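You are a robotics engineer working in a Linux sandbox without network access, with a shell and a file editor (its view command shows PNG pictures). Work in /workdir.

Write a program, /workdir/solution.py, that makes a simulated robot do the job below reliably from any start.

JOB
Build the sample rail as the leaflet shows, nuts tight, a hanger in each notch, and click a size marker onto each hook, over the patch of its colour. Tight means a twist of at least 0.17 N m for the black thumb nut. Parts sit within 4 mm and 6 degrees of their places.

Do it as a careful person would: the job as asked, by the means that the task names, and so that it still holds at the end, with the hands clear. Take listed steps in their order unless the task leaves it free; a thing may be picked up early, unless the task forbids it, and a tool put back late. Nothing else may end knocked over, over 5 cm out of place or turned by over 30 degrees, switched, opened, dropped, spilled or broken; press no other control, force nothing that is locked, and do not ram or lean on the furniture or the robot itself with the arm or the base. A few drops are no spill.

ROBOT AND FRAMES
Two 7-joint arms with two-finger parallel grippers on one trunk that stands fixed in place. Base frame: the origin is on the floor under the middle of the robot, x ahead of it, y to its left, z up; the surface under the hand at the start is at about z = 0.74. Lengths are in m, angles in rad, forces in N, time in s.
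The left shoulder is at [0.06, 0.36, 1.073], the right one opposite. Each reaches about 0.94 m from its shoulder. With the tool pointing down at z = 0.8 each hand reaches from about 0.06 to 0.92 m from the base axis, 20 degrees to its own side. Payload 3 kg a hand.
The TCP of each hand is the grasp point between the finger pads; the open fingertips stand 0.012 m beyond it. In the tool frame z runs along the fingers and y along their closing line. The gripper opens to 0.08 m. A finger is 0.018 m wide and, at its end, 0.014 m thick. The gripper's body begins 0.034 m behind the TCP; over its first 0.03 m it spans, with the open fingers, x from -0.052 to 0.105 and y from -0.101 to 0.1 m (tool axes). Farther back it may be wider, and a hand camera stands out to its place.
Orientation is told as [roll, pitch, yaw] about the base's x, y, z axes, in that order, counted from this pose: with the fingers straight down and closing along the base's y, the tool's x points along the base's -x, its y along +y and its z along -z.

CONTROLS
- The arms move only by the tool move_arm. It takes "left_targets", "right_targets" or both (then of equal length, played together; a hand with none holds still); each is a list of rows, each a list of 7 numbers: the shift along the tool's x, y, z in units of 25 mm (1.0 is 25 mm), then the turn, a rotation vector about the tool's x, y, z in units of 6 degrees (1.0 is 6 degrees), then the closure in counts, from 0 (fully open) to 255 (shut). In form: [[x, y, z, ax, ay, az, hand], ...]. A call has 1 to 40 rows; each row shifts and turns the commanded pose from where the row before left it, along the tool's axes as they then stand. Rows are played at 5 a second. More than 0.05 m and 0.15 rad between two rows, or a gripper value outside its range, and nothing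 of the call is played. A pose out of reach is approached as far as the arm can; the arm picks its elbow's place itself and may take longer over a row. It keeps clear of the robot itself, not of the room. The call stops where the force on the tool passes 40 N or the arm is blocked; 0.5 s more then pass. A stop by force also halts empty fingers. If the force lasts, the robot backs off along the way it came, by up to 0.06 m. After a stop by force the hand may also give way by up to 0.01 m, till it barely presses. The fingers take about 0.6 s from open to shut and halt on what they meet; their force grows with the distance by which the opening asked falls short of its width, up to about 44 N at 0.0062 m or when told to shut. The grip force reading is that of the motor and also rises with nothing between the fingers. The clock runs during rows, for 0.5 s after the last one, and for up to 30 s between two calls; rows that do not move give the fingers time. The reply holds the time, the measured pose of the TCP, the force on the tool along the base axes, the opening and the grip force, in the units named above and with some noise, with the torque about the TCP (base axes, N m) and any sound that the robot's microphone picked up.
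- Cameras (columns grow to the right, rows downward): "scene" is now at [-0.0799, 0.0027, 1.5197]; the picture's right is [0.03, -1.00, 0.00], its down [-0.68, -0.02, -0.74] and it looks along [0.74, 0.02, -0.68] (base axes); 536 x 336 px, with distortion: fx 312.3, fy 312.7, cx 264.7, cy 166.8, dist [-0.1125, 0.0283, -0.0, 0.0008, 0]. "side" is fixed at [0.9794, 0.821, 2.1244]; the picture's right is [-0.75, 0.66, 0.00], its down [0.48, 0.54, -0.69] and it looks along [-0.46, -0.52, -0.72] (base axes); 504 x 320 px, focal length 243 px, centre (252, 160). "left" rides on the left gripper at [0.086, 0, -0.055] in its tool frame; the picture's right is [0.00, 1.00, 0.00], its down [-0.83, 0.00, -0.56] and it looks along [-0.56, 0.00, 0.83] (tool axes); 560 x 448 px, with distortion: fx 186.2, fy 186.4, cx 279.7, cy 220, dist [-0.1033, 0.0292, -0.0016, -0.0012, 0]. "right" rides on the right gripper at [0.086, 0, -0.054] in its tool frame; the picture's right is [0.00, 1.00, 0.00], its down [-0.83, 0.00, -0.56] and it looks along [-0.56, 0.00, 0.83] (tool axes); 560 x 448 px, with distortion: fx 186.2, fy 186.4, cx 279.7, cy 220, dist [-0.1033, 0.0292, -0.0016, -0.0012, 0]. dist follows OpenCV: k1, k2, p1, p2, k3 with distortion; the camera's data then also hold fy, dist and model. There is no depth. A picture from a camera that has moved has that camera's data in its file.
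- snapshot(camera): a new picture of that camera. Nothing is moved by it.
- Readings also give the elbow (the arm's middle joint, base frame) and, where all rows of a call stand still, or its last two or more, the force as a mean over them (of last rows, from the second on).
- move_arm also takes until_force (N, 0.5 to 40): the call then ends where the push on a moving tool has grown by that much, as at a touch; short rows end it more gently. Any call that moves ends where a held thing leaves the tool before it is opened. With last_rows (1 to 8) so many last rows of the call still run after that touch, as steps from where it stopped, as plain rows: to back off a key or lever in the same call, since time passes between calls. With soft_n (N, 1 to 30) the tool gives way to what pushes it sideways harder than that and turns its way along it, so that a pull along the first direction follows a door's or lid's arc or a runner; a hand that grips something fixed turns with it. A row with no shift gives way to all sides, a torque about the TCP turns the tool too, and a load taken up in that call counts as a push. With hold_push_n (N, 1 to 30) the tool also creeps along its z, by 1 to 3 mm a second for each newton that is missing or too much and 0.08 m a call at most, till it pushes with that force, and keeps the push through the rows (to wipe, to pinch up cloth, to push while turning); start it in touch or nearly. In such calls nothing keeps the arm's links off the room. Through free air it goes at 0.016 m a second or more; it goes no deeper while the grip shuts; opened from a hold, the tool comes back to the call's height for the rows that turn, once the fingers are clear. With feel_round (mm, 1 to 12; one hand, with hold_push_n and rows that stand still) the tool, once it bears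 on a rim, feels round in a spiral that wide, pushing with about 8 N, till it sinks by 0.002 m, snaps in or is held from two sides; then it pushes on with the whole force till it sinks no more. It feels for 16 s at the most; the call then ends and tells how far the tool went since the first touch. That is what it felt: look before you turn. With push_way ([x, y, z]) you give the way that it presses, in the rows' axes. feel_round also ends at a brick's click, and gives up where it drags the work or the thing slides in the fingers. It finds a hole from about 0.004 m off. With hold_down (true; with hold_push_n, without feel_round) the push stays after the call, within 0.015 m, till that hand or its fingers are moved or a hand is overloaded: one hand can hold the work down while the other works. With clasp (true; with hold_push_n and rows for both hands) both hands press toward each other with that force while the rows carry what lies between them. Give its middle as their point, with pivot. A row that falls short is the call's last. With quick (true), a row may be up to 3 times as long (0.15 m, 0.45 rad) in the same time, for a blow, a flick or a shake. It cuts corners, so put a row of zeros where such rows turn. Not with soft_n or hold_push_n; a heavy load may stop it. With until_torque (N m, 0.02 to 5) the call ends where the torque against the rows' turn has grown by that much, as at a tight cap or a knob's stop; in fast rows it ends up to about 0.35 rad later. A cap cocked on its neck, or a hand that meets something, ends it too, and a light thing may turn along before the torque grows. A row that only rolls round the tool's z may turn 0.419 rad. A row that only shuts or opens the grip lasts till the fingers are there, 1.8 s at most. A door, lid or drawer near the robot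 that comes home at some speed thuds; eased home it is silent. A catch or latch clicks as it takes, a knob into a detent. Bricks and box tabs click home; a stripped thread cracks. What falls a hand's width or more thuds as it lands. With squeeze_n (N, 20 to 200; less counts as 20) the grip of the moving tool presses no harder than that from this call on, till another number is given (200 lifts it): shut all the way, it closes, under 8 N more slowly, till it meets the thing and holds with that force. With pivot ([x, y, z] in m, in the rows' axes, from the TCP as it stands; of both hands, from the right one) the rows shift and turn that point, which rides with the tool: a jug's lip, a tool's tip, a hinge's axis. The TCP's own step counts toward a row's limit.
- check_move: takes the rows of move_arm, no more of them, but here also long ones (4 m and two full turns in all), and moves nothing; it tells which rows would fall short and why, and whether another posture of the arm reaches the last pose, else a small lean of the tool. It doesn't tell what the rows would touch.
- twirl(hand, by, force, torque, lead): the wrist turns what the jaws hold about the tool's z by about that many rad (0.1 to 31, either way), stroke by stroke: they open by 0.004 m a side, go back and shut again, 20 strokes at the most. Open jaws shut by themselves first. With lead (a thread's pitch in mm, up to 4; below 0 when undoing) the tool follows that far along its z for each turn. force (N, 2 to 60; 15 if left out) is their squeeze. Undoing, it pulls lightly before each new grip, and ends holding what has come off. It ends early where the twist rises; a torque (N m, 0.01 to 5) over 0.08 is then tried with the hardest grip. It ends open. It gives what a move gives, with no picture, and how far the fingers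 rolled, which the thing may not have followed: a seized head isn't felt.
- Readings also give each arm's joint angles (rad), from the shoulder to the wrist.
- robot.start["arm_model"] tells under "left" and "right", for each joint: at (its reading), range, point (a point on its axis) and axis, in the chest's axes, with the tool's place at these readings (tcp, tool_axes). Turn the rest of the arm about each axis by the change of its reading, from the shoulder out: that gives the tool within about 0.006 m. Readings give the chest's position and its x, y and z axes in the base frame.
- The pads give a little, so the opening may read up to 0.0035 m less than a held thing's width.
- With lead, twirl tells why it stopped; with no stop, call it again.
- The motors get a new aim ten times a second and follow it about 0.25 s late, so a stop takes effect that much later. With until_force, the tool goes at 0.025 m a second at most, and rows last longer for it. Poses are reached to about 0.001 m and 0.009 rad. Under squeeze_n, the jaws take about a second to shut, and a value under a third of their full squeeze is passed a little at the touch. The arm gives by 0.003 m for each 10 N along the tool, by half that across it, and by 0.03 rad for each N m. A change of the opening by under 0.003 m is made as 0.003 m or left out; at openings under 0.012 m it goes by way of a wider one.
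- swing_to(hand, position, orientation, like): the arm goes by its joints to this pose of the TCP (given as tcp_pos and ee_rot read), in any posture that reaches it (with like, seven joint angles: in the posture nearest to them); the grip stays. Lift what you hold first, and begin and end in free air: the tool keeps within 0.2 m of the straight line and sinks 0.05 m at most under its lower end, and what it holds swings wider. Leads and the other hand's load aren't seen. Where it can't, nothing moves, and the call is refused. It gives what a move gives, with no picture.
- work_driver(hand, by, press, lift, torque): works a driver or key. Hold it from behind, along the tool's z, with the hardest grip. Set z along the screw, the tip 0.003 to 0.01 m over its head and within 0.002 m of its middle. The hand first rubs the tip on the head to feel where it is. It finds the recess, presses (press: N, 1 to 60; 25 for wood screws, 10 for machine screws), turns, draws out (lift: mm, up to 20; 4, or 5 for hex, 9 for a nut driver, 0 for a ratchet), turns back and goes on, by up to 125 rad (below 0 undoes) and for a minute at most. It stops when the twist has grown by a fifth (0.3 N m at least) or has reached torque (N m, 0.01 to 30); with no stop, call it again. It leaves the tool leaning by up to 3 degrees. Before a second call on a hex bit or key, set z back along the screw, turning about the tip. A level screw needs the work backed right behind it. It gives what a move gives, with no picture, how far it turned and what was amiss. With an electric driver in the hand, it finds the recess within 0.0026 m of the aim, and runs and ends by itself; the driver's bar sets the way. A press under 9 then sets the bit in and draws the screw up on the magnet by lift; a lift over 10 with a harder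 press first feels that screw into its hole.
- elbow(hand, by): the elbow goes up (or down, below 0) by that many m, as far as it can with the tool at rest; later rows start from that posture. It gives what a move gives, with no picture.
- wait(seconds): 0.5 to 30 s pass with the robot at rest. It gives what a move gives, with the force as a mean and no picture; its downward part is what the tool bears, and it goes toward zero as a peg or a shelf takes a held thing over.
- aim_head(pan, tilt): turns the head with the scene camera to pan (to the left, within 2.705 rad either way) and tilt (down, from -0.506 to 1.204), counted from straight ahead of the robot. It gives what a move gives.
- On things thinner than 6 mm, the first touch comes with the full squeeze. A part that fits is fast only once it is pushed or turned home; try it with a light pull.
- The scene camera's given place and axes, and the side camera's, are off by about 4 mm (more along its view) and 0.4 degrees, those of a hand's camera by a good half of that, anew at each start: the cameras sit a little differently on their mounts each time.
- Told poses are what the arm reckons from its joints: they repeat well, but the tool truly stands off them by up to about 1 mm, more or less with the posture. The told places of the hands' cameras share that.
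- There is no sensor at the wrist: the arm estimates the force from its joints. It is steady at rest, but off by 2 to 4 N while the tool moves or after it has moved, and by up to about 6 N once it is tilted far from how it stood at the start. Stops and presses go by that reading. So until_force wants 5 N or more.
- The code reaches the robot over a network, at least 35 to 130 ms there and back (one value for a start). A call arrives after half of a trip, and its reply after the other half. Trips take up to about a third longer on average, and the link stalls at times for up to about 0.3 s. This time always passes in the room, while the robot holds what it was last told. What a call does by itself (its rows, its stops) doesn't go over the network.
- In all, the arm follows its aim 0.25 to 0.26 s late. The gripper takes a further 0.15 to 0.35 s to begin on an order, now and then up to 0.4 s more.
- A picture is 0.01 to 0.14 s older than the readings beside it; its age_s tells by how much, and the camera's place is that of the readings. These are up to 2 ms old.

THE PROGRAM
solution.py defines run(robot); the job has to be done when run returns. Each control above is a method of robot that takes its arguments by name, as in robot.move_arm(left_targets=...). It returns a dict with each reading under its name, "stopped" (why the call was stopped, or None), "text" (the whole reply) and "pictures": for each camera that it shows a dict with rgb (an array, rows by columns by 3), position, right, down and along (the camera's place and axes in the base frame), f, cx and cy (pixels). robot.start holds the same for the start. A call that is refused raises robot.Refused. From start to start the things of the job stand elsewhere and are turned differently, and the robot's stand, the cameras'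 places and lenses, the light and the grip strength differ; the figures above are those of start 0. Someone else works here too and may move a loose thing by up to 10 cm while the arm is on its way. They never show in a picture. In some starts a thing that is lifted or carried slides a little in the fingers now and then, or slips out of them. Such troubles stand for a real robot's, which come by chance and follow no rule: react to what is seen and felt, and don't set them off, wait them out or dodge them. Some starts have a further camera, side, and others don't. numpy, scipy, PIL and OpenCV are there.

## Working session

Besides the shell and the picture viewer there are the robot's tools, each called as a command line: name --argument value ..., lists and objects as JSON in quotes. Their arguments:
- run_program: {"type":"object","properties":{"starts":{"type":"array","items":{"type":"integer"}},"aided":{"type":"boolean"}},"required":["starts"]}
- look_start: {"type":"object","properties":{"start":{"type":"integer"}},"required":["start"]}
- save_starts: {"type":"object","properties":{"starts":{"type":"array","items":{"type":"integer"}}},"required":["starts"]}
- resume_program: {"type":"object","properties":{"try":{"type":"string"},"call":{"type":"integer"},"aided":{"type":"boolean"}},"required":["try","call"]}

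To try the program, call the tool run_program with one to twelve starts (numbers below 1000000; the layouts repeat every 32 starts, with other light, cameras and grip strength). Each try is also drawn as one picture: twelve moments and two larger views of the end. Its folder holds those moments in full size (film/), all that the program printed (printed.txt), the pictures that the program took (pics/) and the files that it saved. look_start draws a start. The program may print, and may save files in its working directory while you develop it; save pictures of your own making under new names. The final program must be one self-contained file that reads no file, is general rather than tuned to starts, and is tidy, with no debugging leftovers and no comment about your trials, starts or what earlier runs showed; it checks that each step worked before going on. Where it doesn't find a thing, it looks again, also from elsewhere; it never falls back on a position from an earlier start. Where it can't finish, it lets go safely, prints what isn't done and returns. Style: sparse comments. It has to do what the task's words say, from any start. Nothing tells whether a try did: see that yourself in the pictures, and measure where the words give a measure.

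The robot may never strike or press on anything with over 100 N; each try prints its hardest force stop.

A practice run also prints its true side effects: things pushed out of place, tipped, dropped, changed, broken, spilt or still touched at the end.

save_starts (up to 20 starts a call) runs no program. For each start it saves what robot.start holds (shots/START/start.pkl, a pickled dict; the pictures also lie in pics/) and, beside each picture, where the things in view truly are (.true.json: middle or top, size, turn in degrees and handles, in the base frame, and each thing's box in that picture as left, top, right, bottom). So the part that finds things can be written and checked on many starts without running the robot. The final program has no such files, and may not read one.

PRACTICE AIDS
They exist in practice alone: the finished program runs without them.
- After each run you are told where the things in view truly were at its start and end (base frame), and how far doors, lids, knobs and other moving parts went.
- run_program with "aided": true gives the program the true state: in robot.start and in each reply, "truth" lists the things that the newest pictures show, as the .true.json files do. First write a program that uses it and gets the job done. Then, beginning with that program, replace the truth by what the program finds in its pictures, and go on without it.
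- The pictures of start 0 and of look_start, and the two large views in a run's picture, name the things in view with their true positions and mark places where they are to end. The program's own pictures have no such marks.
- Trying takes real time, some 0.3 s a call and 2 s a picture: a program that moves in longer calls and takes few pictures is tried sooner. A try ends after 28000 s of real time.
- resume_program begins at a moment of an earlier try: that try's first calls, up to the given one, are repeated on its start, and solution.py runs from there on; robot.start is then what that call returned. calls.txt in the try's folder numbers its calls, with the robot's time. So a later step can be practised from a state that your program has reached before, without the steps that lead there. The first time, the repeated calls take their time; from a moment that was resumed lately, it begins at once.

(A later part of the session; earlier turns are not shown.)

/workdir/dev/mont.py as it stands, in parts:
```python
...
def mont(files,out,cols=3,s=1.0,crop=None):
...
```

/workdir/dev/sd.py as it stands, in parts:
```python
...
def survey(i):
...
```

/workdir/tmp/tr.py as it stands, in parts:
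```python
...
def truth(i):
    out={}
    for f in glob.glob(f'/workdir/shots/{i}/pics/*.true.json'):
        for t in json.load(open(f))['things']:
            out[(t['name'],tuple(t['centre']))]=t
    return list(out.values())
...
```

```bash
cd /workdir && cat src/40_scene.py dev/build.py dev/helpers.py dev/sd.py tmp/s15.py
```

```text
# ---------------------------------------------------------------- the scene

LEVELS = (RIB_TOP, 0.0, BOARD_TOP)
LYING = turn(Y, 90 * DEG)
ON_SIDE = turn(X, 90 * DEG)
FIT_NEEDED = 0.42


class Thing:
    def __init__(self, name, shape, pose, built=False):
        self.name, self.shape, self.pose, self.built = name, shape, pose, built

    @property
    def centre(self):
        return apply(self.pose, self.shape.middle)


class Scene:
    """What is known to be on the table."""

    def __init__(self):
        self.things, self.front, self.patches = [], None, None
        self.grid = Grid((0.45, -0.72), (1.1, 0.72), 3 * MM)

    def loose(self, name):
        return [t for t in self.things if t.name == name and not t.built]

    def built(self, name):
        return [t for t in self.things if t.name == name and t.built]

    def the(self, name):
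        for thing in self.things:
            if thing.name == name:
                return thing
        raise Trouble(f'the {name} is not to be seen')

    def others(self, *skip):
        return [(t.shape, t.pose) for t in self.things if t not in skip]

    def clearance(self, pieces, *skip, enough=25 * MM):
        """How far these (shape, pose) pieces keep from the table and from all things but `skip`."""
        least = min(enough, min(apply(pose, shape.corners)[:, 2].min() for shape, pose in pieces) - TABLE)
        for (shape, pose), (other, place) in itertools.product(pieces, self.others(*skip)):
            between = inv(place) @ pose
            if (np.abs(apply(between, shape.middle) - other.middle)
                    < other.half + np.abs(between[:3, :3]) @ shape.half + least).all():
                least = min(other.least_gap(apply(between, shape.points), least),
                            shape.least_gap(apply(inv(between), other.points), least))
        return least

    def note(self, name, shape, pose, score, needed=FIT_NEEDED):
        """Adds a thing if its fit is good and its place is not taken."""
        if score > needed and self.clearance([(shape, shift(z=6 * MM) @ pose)]) > -3 * MM:
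            self.things.append(Thing(name, shape, pose))
            return True
        return False

    def update(self, views, overview):
        """Finds all things anew but those that are built, which stay with the foot."""
        known = {t.name: t.pose for t in self.things}
        built, self.things = [t for t in self.things if t.built], []
        self.find_fixtures(views, overview, known)
        moved = self.the('foot').pose @ inv(known.get('foot', np.eye(4)))
        for thing in built:
            thing.pose = moved @ thing.pose
        self.things += built
        self.find_hangers(views)
        for _ in range(2 - len(self.built('post'))):
            self.find_bar('post', POST, [LYING], views)
        if not self.built('rail'):
            self.find_bar('rail', RAIL, [np.eye(4), ON_SIDE, ON_SIDE @ ON_SIDE], views)
        for colour in COLOURS:
            if not self.built(colour):
                self.find_marker(colour, views)
        self.find_nuts(views)

    def find_fixtures(self, views, overview, known):
        on_table, grid = shift(z=TABLE), self.grid

        def find(name, shape, starts, shifts=(4, 4, 0), turns=(0, 0, 1.5), seen=views):
            pose, score = best_fit(shape, starts + ([known[name]] if name in known else []), seen, shifts, turns)
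            if name in known and (score < 0.3 or distance(pose, known[name]) < 6 * MM):
                pose, score = known[name], 1.0
            self.note(name, shape, pose, score, 0.3)

        find('foot', FOOT, search_edges(FOOT, on_table, views, grid, range(0, 360, 2), 3))
        foot = self.the('foot').pose
        behind = Grid((foot[0, 3] + 0.06, -0.5), (1.3, 0.5), grid.cell)
        find('leaflet', LEAFLET, search_edges(LEAFLET, on_table @ turn(Y, 29 * DEG), [overview, *views], behind,
                                              range(-20, 21, 2), 6, level=TABLE), (4, 25, 0), (0, 1, 1.5), [overview, *views])
        find('board', BOARD, search_edges(BOARD, on_table, views, grid, range(-44, 45, 2), 3, self.others()))
        wood = grid.merge(views, TABLE + BOARD_TOP, tint_field('wood'))
        wood *= BOARD.gap(apply(inv(self.the('board').pose), grid.at(TABLE))) > 10 * MM
        find('rack', RACK, [on_table @ pose for pose in search_patch(ndimage.grey_closing(wood, 10), grid, RACK.half[:2],
                                                                   20 * MM, range(-44, 45, 2), 3)], (5, 5, 0), (0, 0, 2))
        if self.front is None:
            self.find_front(views)
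        if self.patches is None:
            places = apply(foot, PATCHES)
            votes = [[sum(v.read(v.mask(c), v.pixels(p[None, None]))[0, 0] for v in views) for c in COLOURS] for p in places]
            self.patches = [COLOURS[k] for k in linear_sum_assignment(votes, maximize=True)[1]]

    def find_front(self, views):
        """The table's front edge. It lies before whatever stands on the table."""
        self.front = min(apply(t.pose, t.shape.corners)[:, 0].min() for t in self.things if t.name != 'foot')
        grid = Grid((self.front - 0.2, -0.72), (self.front - 6 * MM, 0.72), self.grid.cell)
        edge, score = best_fit(EDGE, search_edges(EDGE, shift(z=TABLE), views, grid, [0], 3), views, (3, 0, 0), (0, 0, 0.5))
        if score > FIT_NEEDED:
            self.front = apply(edge, EDGE.points)[:, 0].max()

    def find_hangers(self, views):
        rack = self.the('rack').pose
        slots = [rack @ shift(0, k * HANGER_PITCH, BOARD_TOP + HANGER_DROP) for k in np.arange(6) - 2.5]
        found = [fit_hanger(slot, views) for slot in slots]
        for pose, score in sorted(found, key=lambda f: -f[1])[:6 - len(self.built('hanger'))]:
            if score > 0.3:
                self.things.append(Thing('hanger', HANGER, pose))

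    def find_bar(self, name, shape, attitudes, views):
        found = []
        for attitude, level in itertools.product(attitudes, LEVELS):
            starts = search_edges(shape, resting(shape, attitude, level), views, self.grid, range(0, 180, 2), 2, self.others())
            starts += [turned_about(apply(s, shape.middle) + s[:3, 2] * (shape is POST) * -STUD_LENGTH / 2, rot(Z * np.pi), s)
                       for s in starts]
            found.append(best_fit(shape, starts, views, 2, (0.5, 0.5, 1.5), self.others()))
            if found[-1][1] > 0.6 and self.note(name, shape, *found[-1]):
                return
        any(self.note(name, shape, *f) for f in sorted(found, key=lambda f: -f[1]))

    def find_marker(self, colour, views):
        field = self.grid.merge(views, TABLE + 18 * MM, tint_field(colour), self.others())
        field *= np.linalg.norm(self.grid.xy - apply(self.the('foot').pose, PATCHES[self.patches.index(colour)])[:2], axis=2) > 0.025
        for spot in search_patch(field * (self.grid.xy[..., 0] < 1.0), self.grid, (9 * MM, 9 * MM), 30 * MM, [0], 3):
            place = spot[:3, 3] + Z * (TABLE + 16 * MM)
            if self.note(colour, MARKER, *fit_marker(colour, place, nearest(views, place))[:2], 0.25):
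                return

    def find_nuts(self, views):
        field = self.grid.merge(views, TABLE + 16 * MM, dark_field, self.others())
        spots = search_patch(field * (self.grid.xy[..., 0] < 1.0), self.grid, (9 * MM, 9 * MM), 12 * MM, [0], 8)
        found = [fit_nut(spot[:3, 3] + Z * (TABLE + 12 * MM), views, self.others()) for spot in spots]
        for pose, score in sorted(found, key=lambda f: -f[1]):
            if len(self.built('nut') + self.loose('nut')) < 2:
                self.note('nut', NUT, pose, score, 0.3)
"""build.py [test.py]: solution.py from src/*.py (+ dev helpers and a test); without a test the #dev lines are stripped"""
import sys,glob
src=''.join(open(f).read() for f in sorted(glob.glob('/workdir/src/*.py')))
if len(sys.argv)>1: src+='\n\n'+open('/workdir/dev/helpers.py').read()+''.join('\n\n'+open(f).read() for f in sys.argv[1:])
else: src=''.join(l for l in src.splitlines(True) if not l.rstrip().endswith('#dev'))
compile(src,'solution.py','exec'); open('/workdir/solution.py','w').write(src); print(len(src.splitlines()),'lines')
def fmt(T): return '%s %s'%(np.round(T[:3,3]*1e3,1),np.round(Rotation.from_matrix(T[:3,:3]).as_euler('xyz',degrees=True),1))
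def tell(a,tag=''):
    r=a.body.readings; h=a.side; known=('time','left_','right_','chest','head','left joints','right joints','taken')
    print(tag,r['time'],r[h+'_tcp_pos'],'e',np.round((a.pose-a.aim)[:3,3]*1e3,1),np.round(rotvec(a.pose@inv(a.aim))*1e3).astype(int),'F',r[h+'_ft_force'],r[h+'_wrist_torque'],'g',r[h+'_finger_gap'],r[h+'_gripper_force'],[l for l in r['text'].split('\n') if not l.startswith(known)])
def truths(b,name): return [t for t in b.readings.get('truth',[]) if name in t['name']]
def tr(b,name):
    for t in truths(b,name): print('   T',t['name'],t['centre'],t['yaw'],t['tilt'])
def snap(b,c): return b.call('snapshot',camera=c)['pictures'][c]
"""survey data"""
from sv import *
IDS=[0,3,4,5,7,10,11,20,25,26]
def tcp(s,h): return frame(s[h+'_tcp_pos'],Rotation.from_euler('xyz',s[h+'_ee_rot']).as_matrix()@TOOL_DOWN)
def survey(i):
    d=pickle.load(open(f'/workdir/runs/014_start{i}/survey.pkl','rb')); sh=d['shots']; mounts={}; lens={}
    for h in('left','right'):
        p=d['start']['pictures'][h]; lens[h]=inv(tcp(d['start'],h))@View(p).told
        mounts[h]=camera_mount([p]+[s['pic'] for s in sh if s['side']==h][:2],lens[h])
    views=[View(s['pic'],mounts[s['side']],gripper(View(s['pic']).told@inv(lens[s['side']]),s['gap'])[:-1]) if s['side']!='scene' else View(s['pic']) for s in sh]
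    T={}
    for s in sh:
        for t in s['truth']: T[(t['name'],tuple(np.round(t['centre'],2)))]=t
    return d,views,list(T.values()),mounts
def named(T,n): return [t for t in T if n in t['name']]
import sys; sys.path.insert(0,'/workdir/dev')
from sd import *
KEY=dict(rail='notched',hanger='small')
def report(S,T):
    out=[]
    for t in S.things:
        c=named(T,KEY.get(t.name,t.name)); e=min((np.round((t.centre-q['centre'])*1e3).astype(int).tolist() for q in c),key=np.linalg.norm) if c else None
        if e is None and t.name in('rack','board','leaflet','blue','green'): continue
        if e is None or max(map(abs,e))>4: out.append((t.name,e))
    n=[t.name for t in S.things]
    return len(n),out,[k for k,c in dict(foot=1,leaflet=1,board=1,rack=1,hanger=6,post=2,rail=1,nut=2,**dict.fromkeys(COLOURS,1)).items() if n.count(k)!=c]
if __name__=='__main__':
  for i in IDS[:int(sys.argv[1])]:
    d,views,T,m=survey(i); t0=time.time(); S=Scene(); S.update(views[1:5],views[0])
    print(i,round(time.time()-t0,1),round(S.front,3),S.patches==list(COLOURS),*report(S,T),[round(t.pose[2,1]/DEG) for t in S.loose('hanger')])
```

```bash
cd /workdir && for i in 1 2 3 4 5 6 7; do echo "#### t$i"; cat tests/t$i.py; done; cat dev/sv.py dev/mont.py; ls runs
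```

```text
#### t1
def walk(b):
    t=truths(b,'foot')[0]; F=flat(*t['centre'][:2],0.74,t['yaw']*DEG)
    b.right.move(tool_pose((0.5,-0.45,1.05)))
    def act(a,e,spin,tilt,moves):
        nonlocal F
        G=shift(e*SOCKET_X,0,0.028)@turn(Z,spin*DEG)@turn(Y,tilt*DEG)@frame(axes=TOOL_DOWN)
        print('room',a.chain.solve(F@G)[0])
        a.open(0.05); a.move(shift(z=0.15)@F@G); tell(a,'above'); a.move(F@G); tell(a,'at'); a.open(0,squeeze_n=200); tell(a,'shut')
        up=shift(z=0.008); a.move(up@F@G,step=0.004); tell(a,'up')
        for kind,v in moves:
            if kind=='d': P=[F@shift(x=v*t) for t in np.linspace(0,1,2+int(abs(v)/0.015))[1:]]
            else: P=[F@shift(x=-e*0.172)@turn(Z,v*DEG*t)@shift(x=e*0.172) for t in np.linspace(0,1,2+int(abs(v)/3))[1:]]
            a.play([up@p@G for p in P]); F=P[-1]; tell(a,kind); snap(b,'scene'); tr(b,'foot'); print('   want',fmt(F))
        a.move(F@G,step=0.004); a.open(0.05); tell(a,'open'); a.move(shift(z=0.15)@F@G); snap(b,'scene'); tr(b,'foot')
    act(b.left,1,180,0,[('t',15),('d',0.09)])
    act(b.left,-1,180,-30,[('t',-40)])
    b.left.move(tool_pose((0.5,0.45,1.05)))
    act(b.right,-1,-90,0,[('t',-15)])
    b.right.move(tool_pose((0.5,-0.45,1.05)))

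def posts(b):
    t=truths(b,'foot')[0]; F=flat(*t['centre'][:2],0.74,t['yaw']*DEG); a=b.right
    P=sorted(truths(b,'post'),key=lambda t:-t['centre'][1])
    b.left.move(tool_pose((0.45,0.45,1.05)))
    for t,e in zip(P,(-1,1)):
        L=flat(*t['centre'],(t['yaw']+90)*DEG)@turn(Y,np.pi/2)@shift(z=-0.093)
        g=shift(0,0,0.14)@turn(Y,-np.pi/2)@turn(Y,10*DEG)@frame(axes=TOOL_DOWN)
        G=shift(z=0.002)@L@g; g=inv(L)@G
        a.open(0.04); a.move(shift(z=0.1)@G); snap(b,'right'); a.move(G); a.settle(G); snap(b,'right'); a.open(0); tell(a,'shut')
        a.move(shift(z=0.22)@G); snap(b,'right'); tell(a,'lifted')
        S=F@shift(e*SOCKET_X,0,SOCKET_TOP)@turn(Z,np.pi)
        print(a.chain.solve(S@g)[0], (S@g)[:3,2])
        a.move(shift(z=0.08)@S@g); tell(a,'over'); a.move(shift(z=0.006)@S@g); a.settle(shift(z=0.006)@S@g); tell(a,'near'); snap(b,'right'); snap(b,'scene'); tr(b,'post')
        for k in range(8):
            s=a.move(shift(z=-0.005)@a.aim,step=0.0025,rest=2,until_force=15); tell(a,'down')
            if s: break
        snap(b,'scene'); tr(b,'post')
        a.open(0.04); tell(a,'open'); a.move(a.aim@shift(z=-0.06)); snap(b,'right'); tr(b,'post'); a.move(shift(z=0.1)@a.aim)

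def run(robot):
    b=Body(robot)
    (walk if truths(b,'foot')[0]['yaw']>0 else posts)(b)
#### t2
import os,pickle
def run(robot):
    print(os.getcwd(),os.listdir('.'),os.path.exists('/workdir/shots'),list(robot.start))
    b=Body(robot); a=b.right; snap(b,'scene')
    t=truths(b,'foot')[0]; F=flat(*t['centre'][:2],0.74,t['yaw']*DEG)
    t=sorted(truths(b,'post'),key=lambda t:t['centre'][1])[0]
    L=flat(*t['centre'],(t['yaw']+90)*DEG)@turn(Y,np.pi/2)@shift(z=-0.093)
    g=shift(0,0,0.148)@turn(Y,-np.pi/2)@turn(Y,10*DEG)@frame(axes=TOOL_DOWN)
    G=shift(z=0.004)@L@g; g=inv(L)@G
    a.open(0.026); a.move(shift(z=0.1)@G); a.settle(shift(z=0.1)@G); a.move(G,step=0.02); a.settle(G); a.open(0); tell(a,'shut')
    a.move(shift(z=0.22)@G)
    S=F@shift(SOCKET_X,0,SOCKET_TOP)@turn(Z,np.pi)
    a.move(shift(z=0.06)@S@g); a.move(shift(z=0.006)@S@g); a.settle(shift(z=0.006)@S@g); tell(a,'near')
    a.move(shift(z=-0.045)@a.aim,step=0.005,until_force=8); tell(a,'down')
    a.open(0.04); tell(a,'open'); a.move(a.aim@shift(z=-0.06)); snap(b,'right'); tr(b,'post'); a.move(shift(z=0.1)@a.aim)
    t=truths(b,'notched')[0] if truths(b,'notched') else None
    snap(b,'scene'); t=truths(b,'notched')[0]; print(t)
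    R=flat(*t['centre'][:2],0.756,t['yaw']*DEG); g=shift(0,0,0.016)@frame(axes=TOOL_DOWN)
    a.open(0.03); a.move(shift(z=0.1)@R@g); a.settle(shift(z=0.1)@R@g); snap(b,'right'); a.move(shift(z=0.03)@R@g,step=0.02); snap(b,'right'); a.move(R@g,step=0.01); a.settle(R@g); a.open(0); tell(a,'rail shut')
    a.move(shift(z=0.22)@R@g); snap(b,'right'); tr(b,'notched')
    P=[np.array(t['centre']) for t in truths(b,'post')]; snap(b,'scene'); P=sorted([np.array(t['centre']) for t in truths(b,'post')],key=lambda p:p[1]); print(P)
    S=flat(*((P[0]+P[1])/2)[:2],0.909,heading(P[1]-P[0]))
    print(a.chain.solve(S@g)[0])
    a.move(shift(z=0.06)@S@g); a.move(shift(z=0.032)@S@g); a.settle(shift(z=0.032)@S@g); tell(a,'near'); snap(b,'right'); tr(b,'notched'); tr(b,'post')
    a.move(shift(z=-0.036)@a.aim,step=0.005,until_force=8); tell(a,'down'); snap(b,'right'); tr(b,'notched')
    a.open(0.03); a.move(shift(z=0.08)@a.aim); snap(b,'right'); tr(b,'notched'); tr(b,'post')
#### t3
def canon(b):
    t=truths(b,'foot')[0]; return flat(*t['centre'][:2],0.74,(wrap(t['yaw']+90,180)-90)*DEG)
def posts(b,F):
    a=b.right
    P=sorted(truths(b,'post'),key=lambda t:-t['centre'][1])
    b.left.move(tool_pose((0.45,0.45,1.05)))
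    for t,e in zip(P,(-1,1)):
        L=flat(*t['centre'],(t['yaw']+90)*DEG)@turn(Y,np.pi/2)@shift(z=-0.093)
        g=shift(0,0,0.146)@turn(Y,-np.pi/2)@turn(Y,10*DEG)@frame(axes=TOOL_DOWN)
        G=shift(z=0.005)@L@g; g=inv(L)@G
        a.open(0.03); a.move(shift(z=0.06)@G); a.settle(shift(z=0.06)@G); a.move(G,step=0.02); a.settle(G); a.open(0); tell(a,'shut')
        a.move(shift(z=0.22)@G)
        S=F@shift(e*SOCKET_X,0,SOCKET_TOP)@turn(Z,np.pi)
        a.move(shift(z=0.05)@S@g); a.move(shift(z=0.006)@S@g); a.settle(shift(z=0.006)@S@g); tell(a,'near')
        a.move(shift(z=-0.045)@a.aim,step=0.005,until_force=8); tell(a,'down')
        a.open(0.04); a.move(a.aim@shift(z=-0.06)); a.move(shift(z=0.1)@a.aim); snap(b,'scene'); tr(b,'post')
def rail(b,F):
    a=b.right; t=truths(b,'notched')[0]
    R=flat(*t['centre'][:2],0.756,t['yaw']*DEG); g=shift(0,0,0.016)@frame(axes=TOOL_DOWN)
    a.open(0.03); a.move(shift(z=0.08)@R@g); a.settle(shift(z=0.08)@R@g); snap(b,'right'); a.move(R@g,step=0.02); a.settle(R@g); a.open(0); tell(a,'rail shut')
    a.move(shift(z=0.22)@R@g); snap(b,'scene'); P=sorted([np.array(t['centre']) for t in truths(b,'post')],key=lambda p:p[1]); print(P)
    S=flat(*((P[0]+P[1])/2)[:2],0.909,heading(P[1]-P[0]))
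    a.move(shift(z=0.06)@S@g); a.move(shift(z=0.032)@S@g); a.settle(shift(z=0.032)@S@g); tell(a,'near'); snap(b,'right'); tr(b,'notched'); tr(b,'post')
    a.move(shift(z=-0.036)@a.aim,step=0.005,until_force=8); tell(a,'down'); snap(b,'right'); tr(b,'notched')
    a.open(0.03); a.move(shift(z=0.08)@a.aim); snap(b,'right'); tr(b,'notched'); tr(b,'post'); snap(b,'scene')
def nut(b,F):
    a=b.right; t=sorted(truths(b,'nut'),key=lambda t:t['centre'][1])[0]; P=sorted([np.array(t['centre']) for t in truths(b,'post')],key=lambda p:p[1])
    N=frame(t['centre']); g=shift(z=0.007)@turn(Z,np.pi)@turn(Y,20*DEG)@frame(axes=TOOL_DOWN); g=shift(z=0.008)@turn(Y,-15*DEG)@frame(axes=TOOL_DOWN)
    a.open(0.036); a.move(shift(z=0.2)@N@g); a.move(shift(z=0.05)@N@g); a.settle(shift(z=0.05)@N@g); snap(b,'right'); a.move(N@g,step=0.02); a.settle(N@g); a.open(0); tell(a,'nut shut')
    a.move(shift(z=0.23)@N@g); snap(b,'right'); tr(b,'nut')
    S=frame((*P[0][:2],0.935+0.006))
    a.move(shift(z=0.03)@S@g); a.move(shift(z=0.004)@S@g); a.settle(shift(z=0.004)@S@g); tell(a,'near'); snap(b,'right'); tr(b,'nut'); tr(b,'post')
    a.move(shift(z=-0.02)@a.aim,step=0.002,until_force=6); tell(a,'down'); snap(b,'right'); tr(b,'nut')
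    a.open(0.036); a.move(shift(z=0.04)@a.aim); snap(b,'right'); tr(b,'nut'); tr(b,'post')
def run(robot):
    b=Body(robot); F=canon(b)
    posts(b,F); rail(b,F); nut(b,F)
#### t4
def run(robot):
    b=Body(robot); a=b.right; a.closure=160; P=[np.array((0.6393,-0.1088))]
    N=frame((0.865,-0.302,0.754)); g=shift(z=0.009)@turn(Y,-15*DEG)@frame(axes=TOOL_DOWN)
    a.open(0.036); a.move(shift(z=0.26)@N@g); a.move(shift(z=0.05)@N@g); a.settle(shift(z=0.05)@N@g); snap(b,'right'); a.move(N@g,step=0.02); a.settle(N@g); a.open(0); tell(a,'nut shut')
    a.move(shift(z=0.23)@N@g); snap(b,'right'); tr(b,'nut')
    S=frame((*P[0][:2],0.935+0.006))
    a.move(shift(z=0.03)@S@g); a.move(shift(z=0.004)@S@g); a.settle(shift(z=0.004)@S@g); tell(a,'near'); snap(b,'right'); tr(b,'nut'); tr(b,'post')
    a.move(shift(z=-0.02)@a.aim,step=0.002,until_force=6); tell(a,'down'); snap(b,'right'); tr(b,'nut')
    a.open(0.036); a.move(shift(z=0.04)@a.aim); snap(b,'right'); tr(b,'nut'); tr(b,'post')
    n=[t for t in truths(b,'nut') if t['centre'][2]>0.9]
    if n:
        G=frame((*P[0],n[0]['centre'][2]+0.007),TOOL_DOWN)
        a.move(shift(z=0.03)@G); a.settle(shift(z=0.03)@G); a.move(G,step=0.01); a.settle(G); snap(b,'right')
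        for k in range(3):
            b.call('twirl',hand='right',by=6.3,force=15,torque=0.25,lead=1.0); tell(a,'twirl'); snap(b,'right'); tr(b,'nut')
#### t5
def run(robot):
    b=Body(robot); a=b.right; a.closure=133
    for k in range(2):
        r=b.call('twirl',hand='right',by=31,force=15,torque=0.25,lead=1.0); tell(a,'twirl'); print({k:v for k,v in r.items() if not k.startswith(('left','right','chest','head','text','truth','pict'))}); snap(b,'right'); tr(b,'nut')
        if float(r['fingers rolled'])<30: break
    a.aim=a.pose; a.move(shift(z=0.06)@a.aim); a.move(tool_pose((0.6,-0.4,1.05)))
    a=b.left; R=flat(0.6502,0.0387,0.921,-4.2*DEG)
    a.move(tool_pose((0.62,0.2,1.08))); a.move(tool_pose((0.635,0.09,0.975),-4*DEG,-40*DEG)); snap(b,'left'); tr(b,'notched'); tr(b,'post')
    a.move(tool_pose((0.70,0.3,1.06))); snap(b,'left')
    H=sorted(truths(b,'hanger'),key=lambda t:t['centre'][1]); H=[t for t in H if 'small' in t['name']]
    for t,y in zip(H,(-0.1,-0.06)):
        P=flat(*t['centre'][:2],0.864,t['yaw']*DEG); g=shift(z=0.0135)@frame(axes=TOOL_DOWN)
        a.open(0.02); a.move(shift(z=0.2)@P@g); a.move(shift(z=0.03)@P@g); a.settle(shift(z=0.03)@P@g); snap(b,'left'); a.move(P@g,step=0.01); a.settle(P@g); a.open(0); tell(a,'hanger shut')
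        a.move(shift(z=0.21)@P@g); snap(b,'left'); tell(a,'lifted')
        S=R@shift(y=y)
        a.move(S@shift(-0.14,0,0.15)@g, S@shift(-0.14,0,0.024)@g); a.settle(S@shift(-0.14,0,0.024)@g); snap(b,'left'); 
        a.move(S@shift(-0.03,0,0.024)@g,step=0.02); a.settle(S@shift(-0.03,0,0.024)@g); snap(b,'left')
        a.move(S@shift(-0.004,0,0.024)@g,S@shift(0,0,0.016)@g,step=0.008); a.settle(S@shift(0,0,0.016)@g); tell(a,'over'); snap(b,'left')
        a.move(S@shift(0,0,0.0)@g,step=0.004,until_force=6); tell(a,'down'); snap(b,'left'); a.open(0.02); a.move(shift(z=0.04)@a.aim); snap(b,'left')
        for q in truths(b,'small'):
            if q['centre'][2]>0.83: print(q)
        a.move(shift(z=0.1)@a.aim)
    a.move(tool_pose((0.5,0.45,1.08)))
    a=b.right; M=frame((0.674,-0.355,0.758)); g=shift(z=0.005)@frame(axes=TOOL_DOWN)
    a.open(0.03); a.move(shift(z=0.04)@M@g); a.settle(shift(z=0.04)@M@g); snap(b,'right'); a.move(M@g,step=0.02); a.settle(M@g); a.open(0); tell(a,'marker shut')
    a.move(shift(z=0.23)@M@g); snap(b,'right')
    S=R@shift(0,-0.1,0.013+0.010)
    a.move(shift(z=0.04)@S@g); a.move(shift(z=0.004)@S@g); a.settle(shift(z=0.004)@S@g); snap(b,'right'); tell(a,'near'); tr(b,'purple')
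    for k in range(7):
        a.move(shift(z=-0.003)@a.aim,step=0.003,rest=2); tell(a,'press')
        if a.reading('ft_force')[2]>24: break
    snap(b,'right'); tr(b,'purple'); a.aim=a.pose; a.open(0.03); a.move(shift(z=0.04)@a.aim); snap(b,'right'); tr(b,'purple')
    for q in truths(b,'small'):
        if q['centre'][2]>0.83: print(q)
#### t6
def run(robot):
    b=Body(robot); a=b.left
    H=sorted(truths(b,'small'),key=lambda t:t['centre'][1])
    T=sorted(truths(b,'post'),key=lambda t:-t['centre'][1])[0]
    def odd(a,s,tag):
        if s: tell(a,tag)
        return s
    def cycle(a,name,t,G,gap,side):
        a.open(gap); a.move(shift(z=0.2)@G,shift(z=0.04)@G); a.settle(shift(z=0.04)@G,0.001); snap(b,a.side)
        n=min(truths(b,name),key=lambda q:np.linalg.norm(np.subtract(q['centre'],t['centre'])))
        if np.linalg.norm(np.subtract(n['centre'],t['centre']))>0.004: print('MOVED',t,n); return
        odd(a,a.move(G,step=0.02),'down'); a.open(0); g0=a.gap; off=np.subtract(t['centre'],a.pose[:3,3])
        for k,goal in enumerate((shift(z=0.2)@G,shift(0,side*0.15,0.22)@G,shift(z=0.2)@G,shift(z=0.03)@G)):
            s=odd(a,a.move(goal),f'{name} leg {k}')
            if s or k in (0,3):
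                if s: b.call('wait',seconds=1)
                snap(b,a.side); n=min(truths(b,name),key=lambda q:np.linalg.norm(np.subtract(q['centre'],a.pose[:3,3])-off))
                d=np.subtract(n['centre'],a.pose[:3,3])-off
                if np.abs(d).max()>0.002 or s: print('SLID',name,k,b.readings['time'],d.round(4),n['centre'],n['yaw'],n['tilt'],g0,a.gap)
            if s: a.move(shift(z=0.2)@G); return
        a.settle(shift(z=0.03)@G); odd(a,a.move(G,step=0.01),'back'); a.open(gap); a.move(shift(z=0.2)@G)
    for t in H[:5]:
        cycle(b.left,'small',t,flat(*t['centre'][:2],0.8775,t['yaw']*DEG)@turn(Y,-10*DEG)@frame(axes=TOOL_DOWN),0.02,-1)
    b.left.move(tool_pose((0.5,0.45,1.08)))
    for k in range(3):
        snap(b,'scene'); P=sorted(truths(b,'post'),key=lambda t:-t['centre'][1]); t=P[0] if P else T
        if t['centre'][2]<0.764 or t['centre'][2]>0.766: print('post off',t); break
        cycle(b.right,'post',t,flat(*t['centre'][:2],0.770,(t['yaw']+90)*DEG)@shift(x=0.05)@frame(axes=TOOL_DOWN),0.03,1)
    print('grip',b.readings['time'])
#### t7
import pickle
def run(robot):
    b=Body(robot); T=sorted(truths(b,'post'),key=lambda t:-t['centre'][1]); out=[]
    def shot(a,P,c=None):
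        if P is not None: a.move(P)
        p=snap(b,c or a.side); out.append(dict(side=c or a.side,pic=p,pose=a.pose,gap=a.gap,truth=b.readings['truth']))
    b.left.move(tool_pose((0.45,0.5,1.08))); b.right.move(tool_pose((0.45,-0.5,1.08))); shot(b.left,None,'scene')
    T=sorted(truths(b,'post'),key=lambda t:-t['centre'][1])
    shot(b.left,tool_pose((0.68,0.38,1.03))); shot(b.left,tool_pose((0.66,0.12,1.02))); b.left.move(tool_pose((0.45,0.5,1.08)))
    shot(b.right,tool_pose((0.66,-0.08,1.0))); shot(b.right,tool_pose((0.69,-0.36,1.0)))
    B=flat(*T[0]['centre'][:2],0.74,(T[0]['yaw']+90)*DEG)@shift(0.042,-0.032)
    for x,y,yaw,pitch in((-0.09,0.04,-20,0),(-0.09,-0.1,20,0),(0.04,-0.11,25,-10),(0.04,0.03,-20,-10)):
        shot(b.right,B@tool_pose((x,y,0.12),yaw*DEG,pitch*DEG))
    pickle.dump(dict(shots=out,start={k:v for k,v in robot.start.items()}),open('survey.pkl','wb'))
"""dev helpers on top of the src modules"""
import glob,json,pickle,sys,re,time
sys.path.insert(0,'/workdir/dev'); sys.path.insert(0,'/workdir/tmp')
from mont import mont
exec(compile(''.join(open(f).read() for f in sorted(glob.glob('/workdir/src/*.py'))),'/workdir/tmp/all.py','exec'))
open('/workdir/tmp/all.py','w').write(''.join(open(f).read() for f in sorted(glob.glob('/workdir/src/*.py'))))
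np.set_printoptions(precision=4,suppress=True,linewidth=160)
def load(f):
    d=json.load(open(f[:-4]+'.json')); d['rgb']=cv2.imread(f)[:,:,::-1].copy(); return d
def draw(view,items,s=3,pad=25,gain=1.0,others=(),full=False,text=''):
    im=cv2.resize(np.clip(view.rgb[:,:,::-1]*gain,0,255).astype(np.uint8),None,fx=s,fy=s,interpolation=cv2.INTER_CUBIC); U=[]
    for k,(sh,T) in enumerate(items):
        p,n,w,fr=outline(sh,T,view,others); p=p[fr]; uv=(view.pixels(apply(T,p))+0.5)*s-0.5; U.append(uv)
        for q in uv: cv2.circle(im,(int(round(q[0]*4)),int(round(q[1]*4))),3,[(255,0,255),(0,255,0),(255,255,0)][k%3],-1,cv2.LINE_AA,2)
    if not full and sum(map(len,U)):
        U=np.concatenate(U); a=np.maximum(U.min(0)-pad*s,0).astype(int); b=(U.max(0)+pad*s).astype(int); im=im[a[1]:b[1],a[0]:b[0]].copy()
    cv2.putText(im,text,(2,12),0,0.45,(0,255,255),1)
    return im
def fitbox(im,w,h):
    s=min(w/im.shape[1],h/im.shape[0]); return cv2.resize(im,None,fx=s,fy=s,interpolation=cv2.INTER_AREA if s<1 else cv2.INTER_CUBIC)
def show(T): return '%s %s'%(np.round(T[:3,3]*1e3,1),np.round(Rotation.from_matrix(T[:3,:3]).as_euler('xyz',degrees=True),1))
import sys,cv2,numpy as np,glob
def mont(files,out,cols=3,s=1.0,crop=None):
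    ims=[]
    for f in files:
        im=cv2.imread(f) if isinstance(f,str) else f
        if crop: im=im[crop[1]:crop[3],crop[0]:crop[2]]
        im=cv2.resize(im,None,fx=s,fy=s,interpolation=cv2.INTER_CUBIC if s>=1 else cv2.INTER_AREA)
        if isinstance(f,str): cv2.putText(im,f.split('/')[-1][:-4],(3,14),0,0.5,(0,255,255),1)
        ims.append(im)
    H=max(i.shape[0] for i in ims);W=max(i.shape[1] for i in ims)
    o=np.zeros((H*((len(ims)+cols-1)//cols),W*cols,3),np.uint8)
    for k,i in enumerate(ims): o[k//cols*H:k//cols*H+i.shape[0],k%cols*W:k%cols*W+i.shape[1]]=i
    cv2.imwrite(out,o)
if __name__=='__main__':
    import argparse
    a=argparse.ArgumentParser(); a.add_argument('f',nargs='+'); a.add_argument('-o',default='/workdir/tmp/a.png'); a.add_argument('-c',type=int,default=3); a.add_argument('-s',type=float,default=1); a.add_argument('-r',default=None)
    a=a.parse_args(); mont(a.f,a.o,a.c,a.s,[int(x) for x in a.r.split(',')] if a.r else None)
003_start0
004_start0
005_start0
006_start0
007_start0
008_start0
008_start2
009_start2
010_start25
011_start25
012_start25
013_start1
013_start10
013_start11
013_start12
013_start13
013_start14
013_start3
013_start4
013_start6
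013_start7
013_start8
013_start9
014_start0
014_start10
014_start11
014_start20
014_start25
014_start26
014_start3
014_start4
014_start5
014_start7
```

View /workdir/start0/pics/000_scene.png

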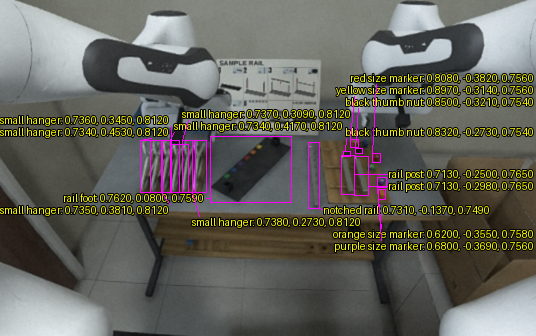

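```bash
cd /workdir && cat > tmp/s16.py <<'E'
import sys; sys.path.insert(0,'/workdir/dev')
from sd import *
ims=[]
for i in (4,11):
    d,views,T,m=survey(i)
    ims+=[views[k].rgb[:,:,::-1].astype(np.uint8) for k in (1,3,4)]
mont(ims,'/workdir/tmp/a.png',3)
E
python tmp/s16.py; cat tmp/tr.py; python - <<'E'
import sys; sys.path.insert(0,'/workdir/tmp')
from tr import *
for i in range(32):
    T=truth(i)
    if isinstance(T,dict): T=list(T.values())
    f=[t for t in T if 'foot' in t['name']][0]; r=[t for t in T if 'notched' in t['name']]
    odd=[(t['name'][:6],round(t['centre'][2]*1e3),round(t['tilt'])) for t in T if t['tilt']>8 and 'post' not in t['name']]
    print(i,f['centre'][:2],round(f['yaw']),'rail',[(x['centre'],round(x['yaw']),round(x['tilt'])) for x in r],odd)
E
```

```text
import json,glob,pickle,sys
def truth(i):
    out={}
    for f in glob.glob(f'/workdir/shots/{i}/pics/*.true.json'):
        for t in json.load(open(f))['things']:
            out[(t['name'],tuple(t['centre']))]=t
    return list(out.values())
if __name__=='__main__':
    for i in range(32):
        T=truth(i)
        s=pickle.load(open(f'/workdir/shots/{i}/start.pkl','rb'))
        f=lambda n:[(t['centre'],t['yaw'],t['tilt']) for t in T if n in t['name']]
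        print(i,'foot',f('foot'),'rail',f('notched'), 'h',f('hanger')[0], len(f('hanger')), list(s['pictures']))
        print('    post',f('post'),'nut',f('nut'))
        print('    ',[(t['name'][:3],t['centre'],t['yaw'],t['tilt']) for t in T if 'marker' in t['name']])
0 [0.762, 0.08] 147 rail [([0.731, -0.137, 0.749], -1, 90)] [('notche', 749, 90), ('yellow', 756, 90), ('red si', 756, 90), ('purple', 756, 90)]
1 [0.753, -0.047] -15 rail [([0.751, -0.196, 0.765], 0, 0)] [('orange', 756, 90), ('blue s', 748, 90)]
2 [0.72, 0.043] -88 rail [([0.795, -0.204, 0.765], -2, 0)] [('yellow', 756, 90), ('orange', 756, 90)]
3 [0.78, 0.029] 147 rail [([0.836, -0.199, 0.765], 0, 0)] [('yellow', 756, 90), ('orange', 750, 180)]
4 [0.739, -0.099] 164 rail [([0.736, -0.301, 0.765], 3, 0)] [('black ', 748, 21), ('orange', 756, 90), ('red si', 756, 90), ('purple', 756, 90)]
5 [0.796, 0.074] -167 rail [([0.816, -0.138, 0.765], -9, 0)] [('yellow', 756, 90), ('orange', 756, 90), ('red si', 756, 90), ('purple', 756, 90)]
6 [0.731, 0.046] 52 rail [([0.755, -0.202, 0.765], 0, 0)] [('yellow', 756, 90), ('orange', 756, 90)]
7 [0.751, 0.028] 103 rail [([0.755, -0.202, 0.765], 0, 0)] [('black ', 748, 25), ('orange', 753, 78), ('purple', 750, 180)]
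8 [0.758, 0.012] 38 rail [([0.755, -0.202, 0.765], 0, 0)] [('yellow', 756, 90), ('orange', 754, 69), ('red si', 753, 93), ('purple', 753, 101)]
9 [0.748, -0.033] -177 rail [([0.775, -0.2, 0.765], -6, 0)] [('yellow', 756, 90), ('orange', 753, 83), ('purple', 756, 90)]
10 [0.689, -0.064] -104 rail [([0.755, -0.302, 0.765], 0, 0)] [('yellow', 754, 81), ('orange', 753, 78), ('red si', 756, 90), ('purple', 752, 91)]
11 [0.755, -0.061] -82 rail [([0.745, -0.299, 0.765], 0, 0)] [('yellow', 751, 66), ('orange', 756, 90), ('red si', 753, 81)]
12 [0.727, 0.081] -106 rail [([0.755, -0.152, 0.765], 0, 0)] [('yellow', 753, 83), ('orange', 756, 90), ('red si', 756, 90), ('purple', 756, 90)]
13 [0.758, 0.043] 125 rail [([0.757, -0.202, 0.765], 3, 0)] [('orange', 753, 77), ('purple', 756, 90)]
14 [0.74, -0.055] 136 rail [([0.755, -0.302, 0.765], 0, 0)] [('yellow', 756, 90), ('orange', 756, 90), ('red si', 756, 90), ('purple', 753, 77)]
15 [0.767, 0.088] -60 rail [([0.755, -0.152, 0.765], 0, 0)] [('purple', 756, 90)]
16 [0.734, -0.058] 134 rail [([0.776, -0.279, 0.765], -1, 0)] [('yellow', 756, 90), ('orange', 754, 70), ('red si', 748, 90), ('purple', 756, 90)]
17 [0.758, -0.096] -7 rail [([0.755, -0.302, 0.765], 0, 0)] [('orange', 756, 90), ('red si', 753, 87), ('purple', 756, 90)]
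18 [0.751, 0.037] -108 rail [([0.755, -0.202, 0.765], 0, 0)] [('yellow', 756, 90), ('orange', 756, 90), ('purple', 753, 84)]
19 [0.734, -0.055] 57 rail [([0.762, -0.297, 0.765], -2, 0)] [('yellow', 756, 90), ('purple', 756, 90)]
20 [0.756, 0.102] 176 rail [([0.693, -0.148, 0.765], -171, 0)] [('red si', 756, 90), ('purple', 756, 90)]
21 [0.718, 0.039] -58 rail [([0.762, -0.202, 0.765], -1, 0)] [('yellow', 756, 90), ('orange', 756, 90), ('red si', 756, 90)]
22 [0.746, 0.077] 159 rail [([0.747, -0.091, 0.765], 0, 0)] [('yellow', 756, 90), ('orange', 756, 90), ('red si', 756, 90), ('purple', 748, 90)]
23 [0.76, -0.087] 167 rail [([0.755, -0.302, 0.765], 0, 0)] [('black ', 748, 21), ('orange', 756, 90)]
24 [0.735, -0.018] 88 rail [([0.755, -0.252, 0.765], 0, 0)] [('yellow', 756, 90), ('orange', 754, 95), ('red si', 756, 90)]
25 [0.65, 0.039] 86 rail [([0.755, -0.202, 0.765], 0, 0)] [('yellow', 750, 180), ('orange', 754, 117)]
26 [0.751, 0.003] -44 rail [([0.778, -0.249, 0.765], -3, 0)] [('yellow', 752, 76), ('orange', 756, 90), ('purple', 751, 114)]
27 [0.744, 0.056] 146 rail [([0.755, -0.202, 0.765], 0, 0)] [('black ', 748, 20), ('yellow', 756, 90), ('orange', 756, 90), ('red si', 756, 90)]
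28 [0.737, -0.097] -39 rail [([0.755, -0.302, 0.765], 0, 0)] [('yellow', 756, 90), ('orange', 756, 90), ('red si', 756, 90), ('purple', 756, 90)]
29 [0.722, 0.036] -66 rail [([0.743, -0.193, 0.765], -1, 0)] [('orange', 756, 90)]
30 [0.754, 0.007] 152 rail [([0.755, -0.202, 0.765], 0, 0)] [('orange', 756, 90), ('purple', 756, 90)]
31 [0.836, 0.034] 73 rail [([0.755, -0.202, 0.765], 0, 0)] [('yellow', 756, 90), ('orange', 750, 180), ('red si', 752, 93), ('purple', 756, 90)]
```

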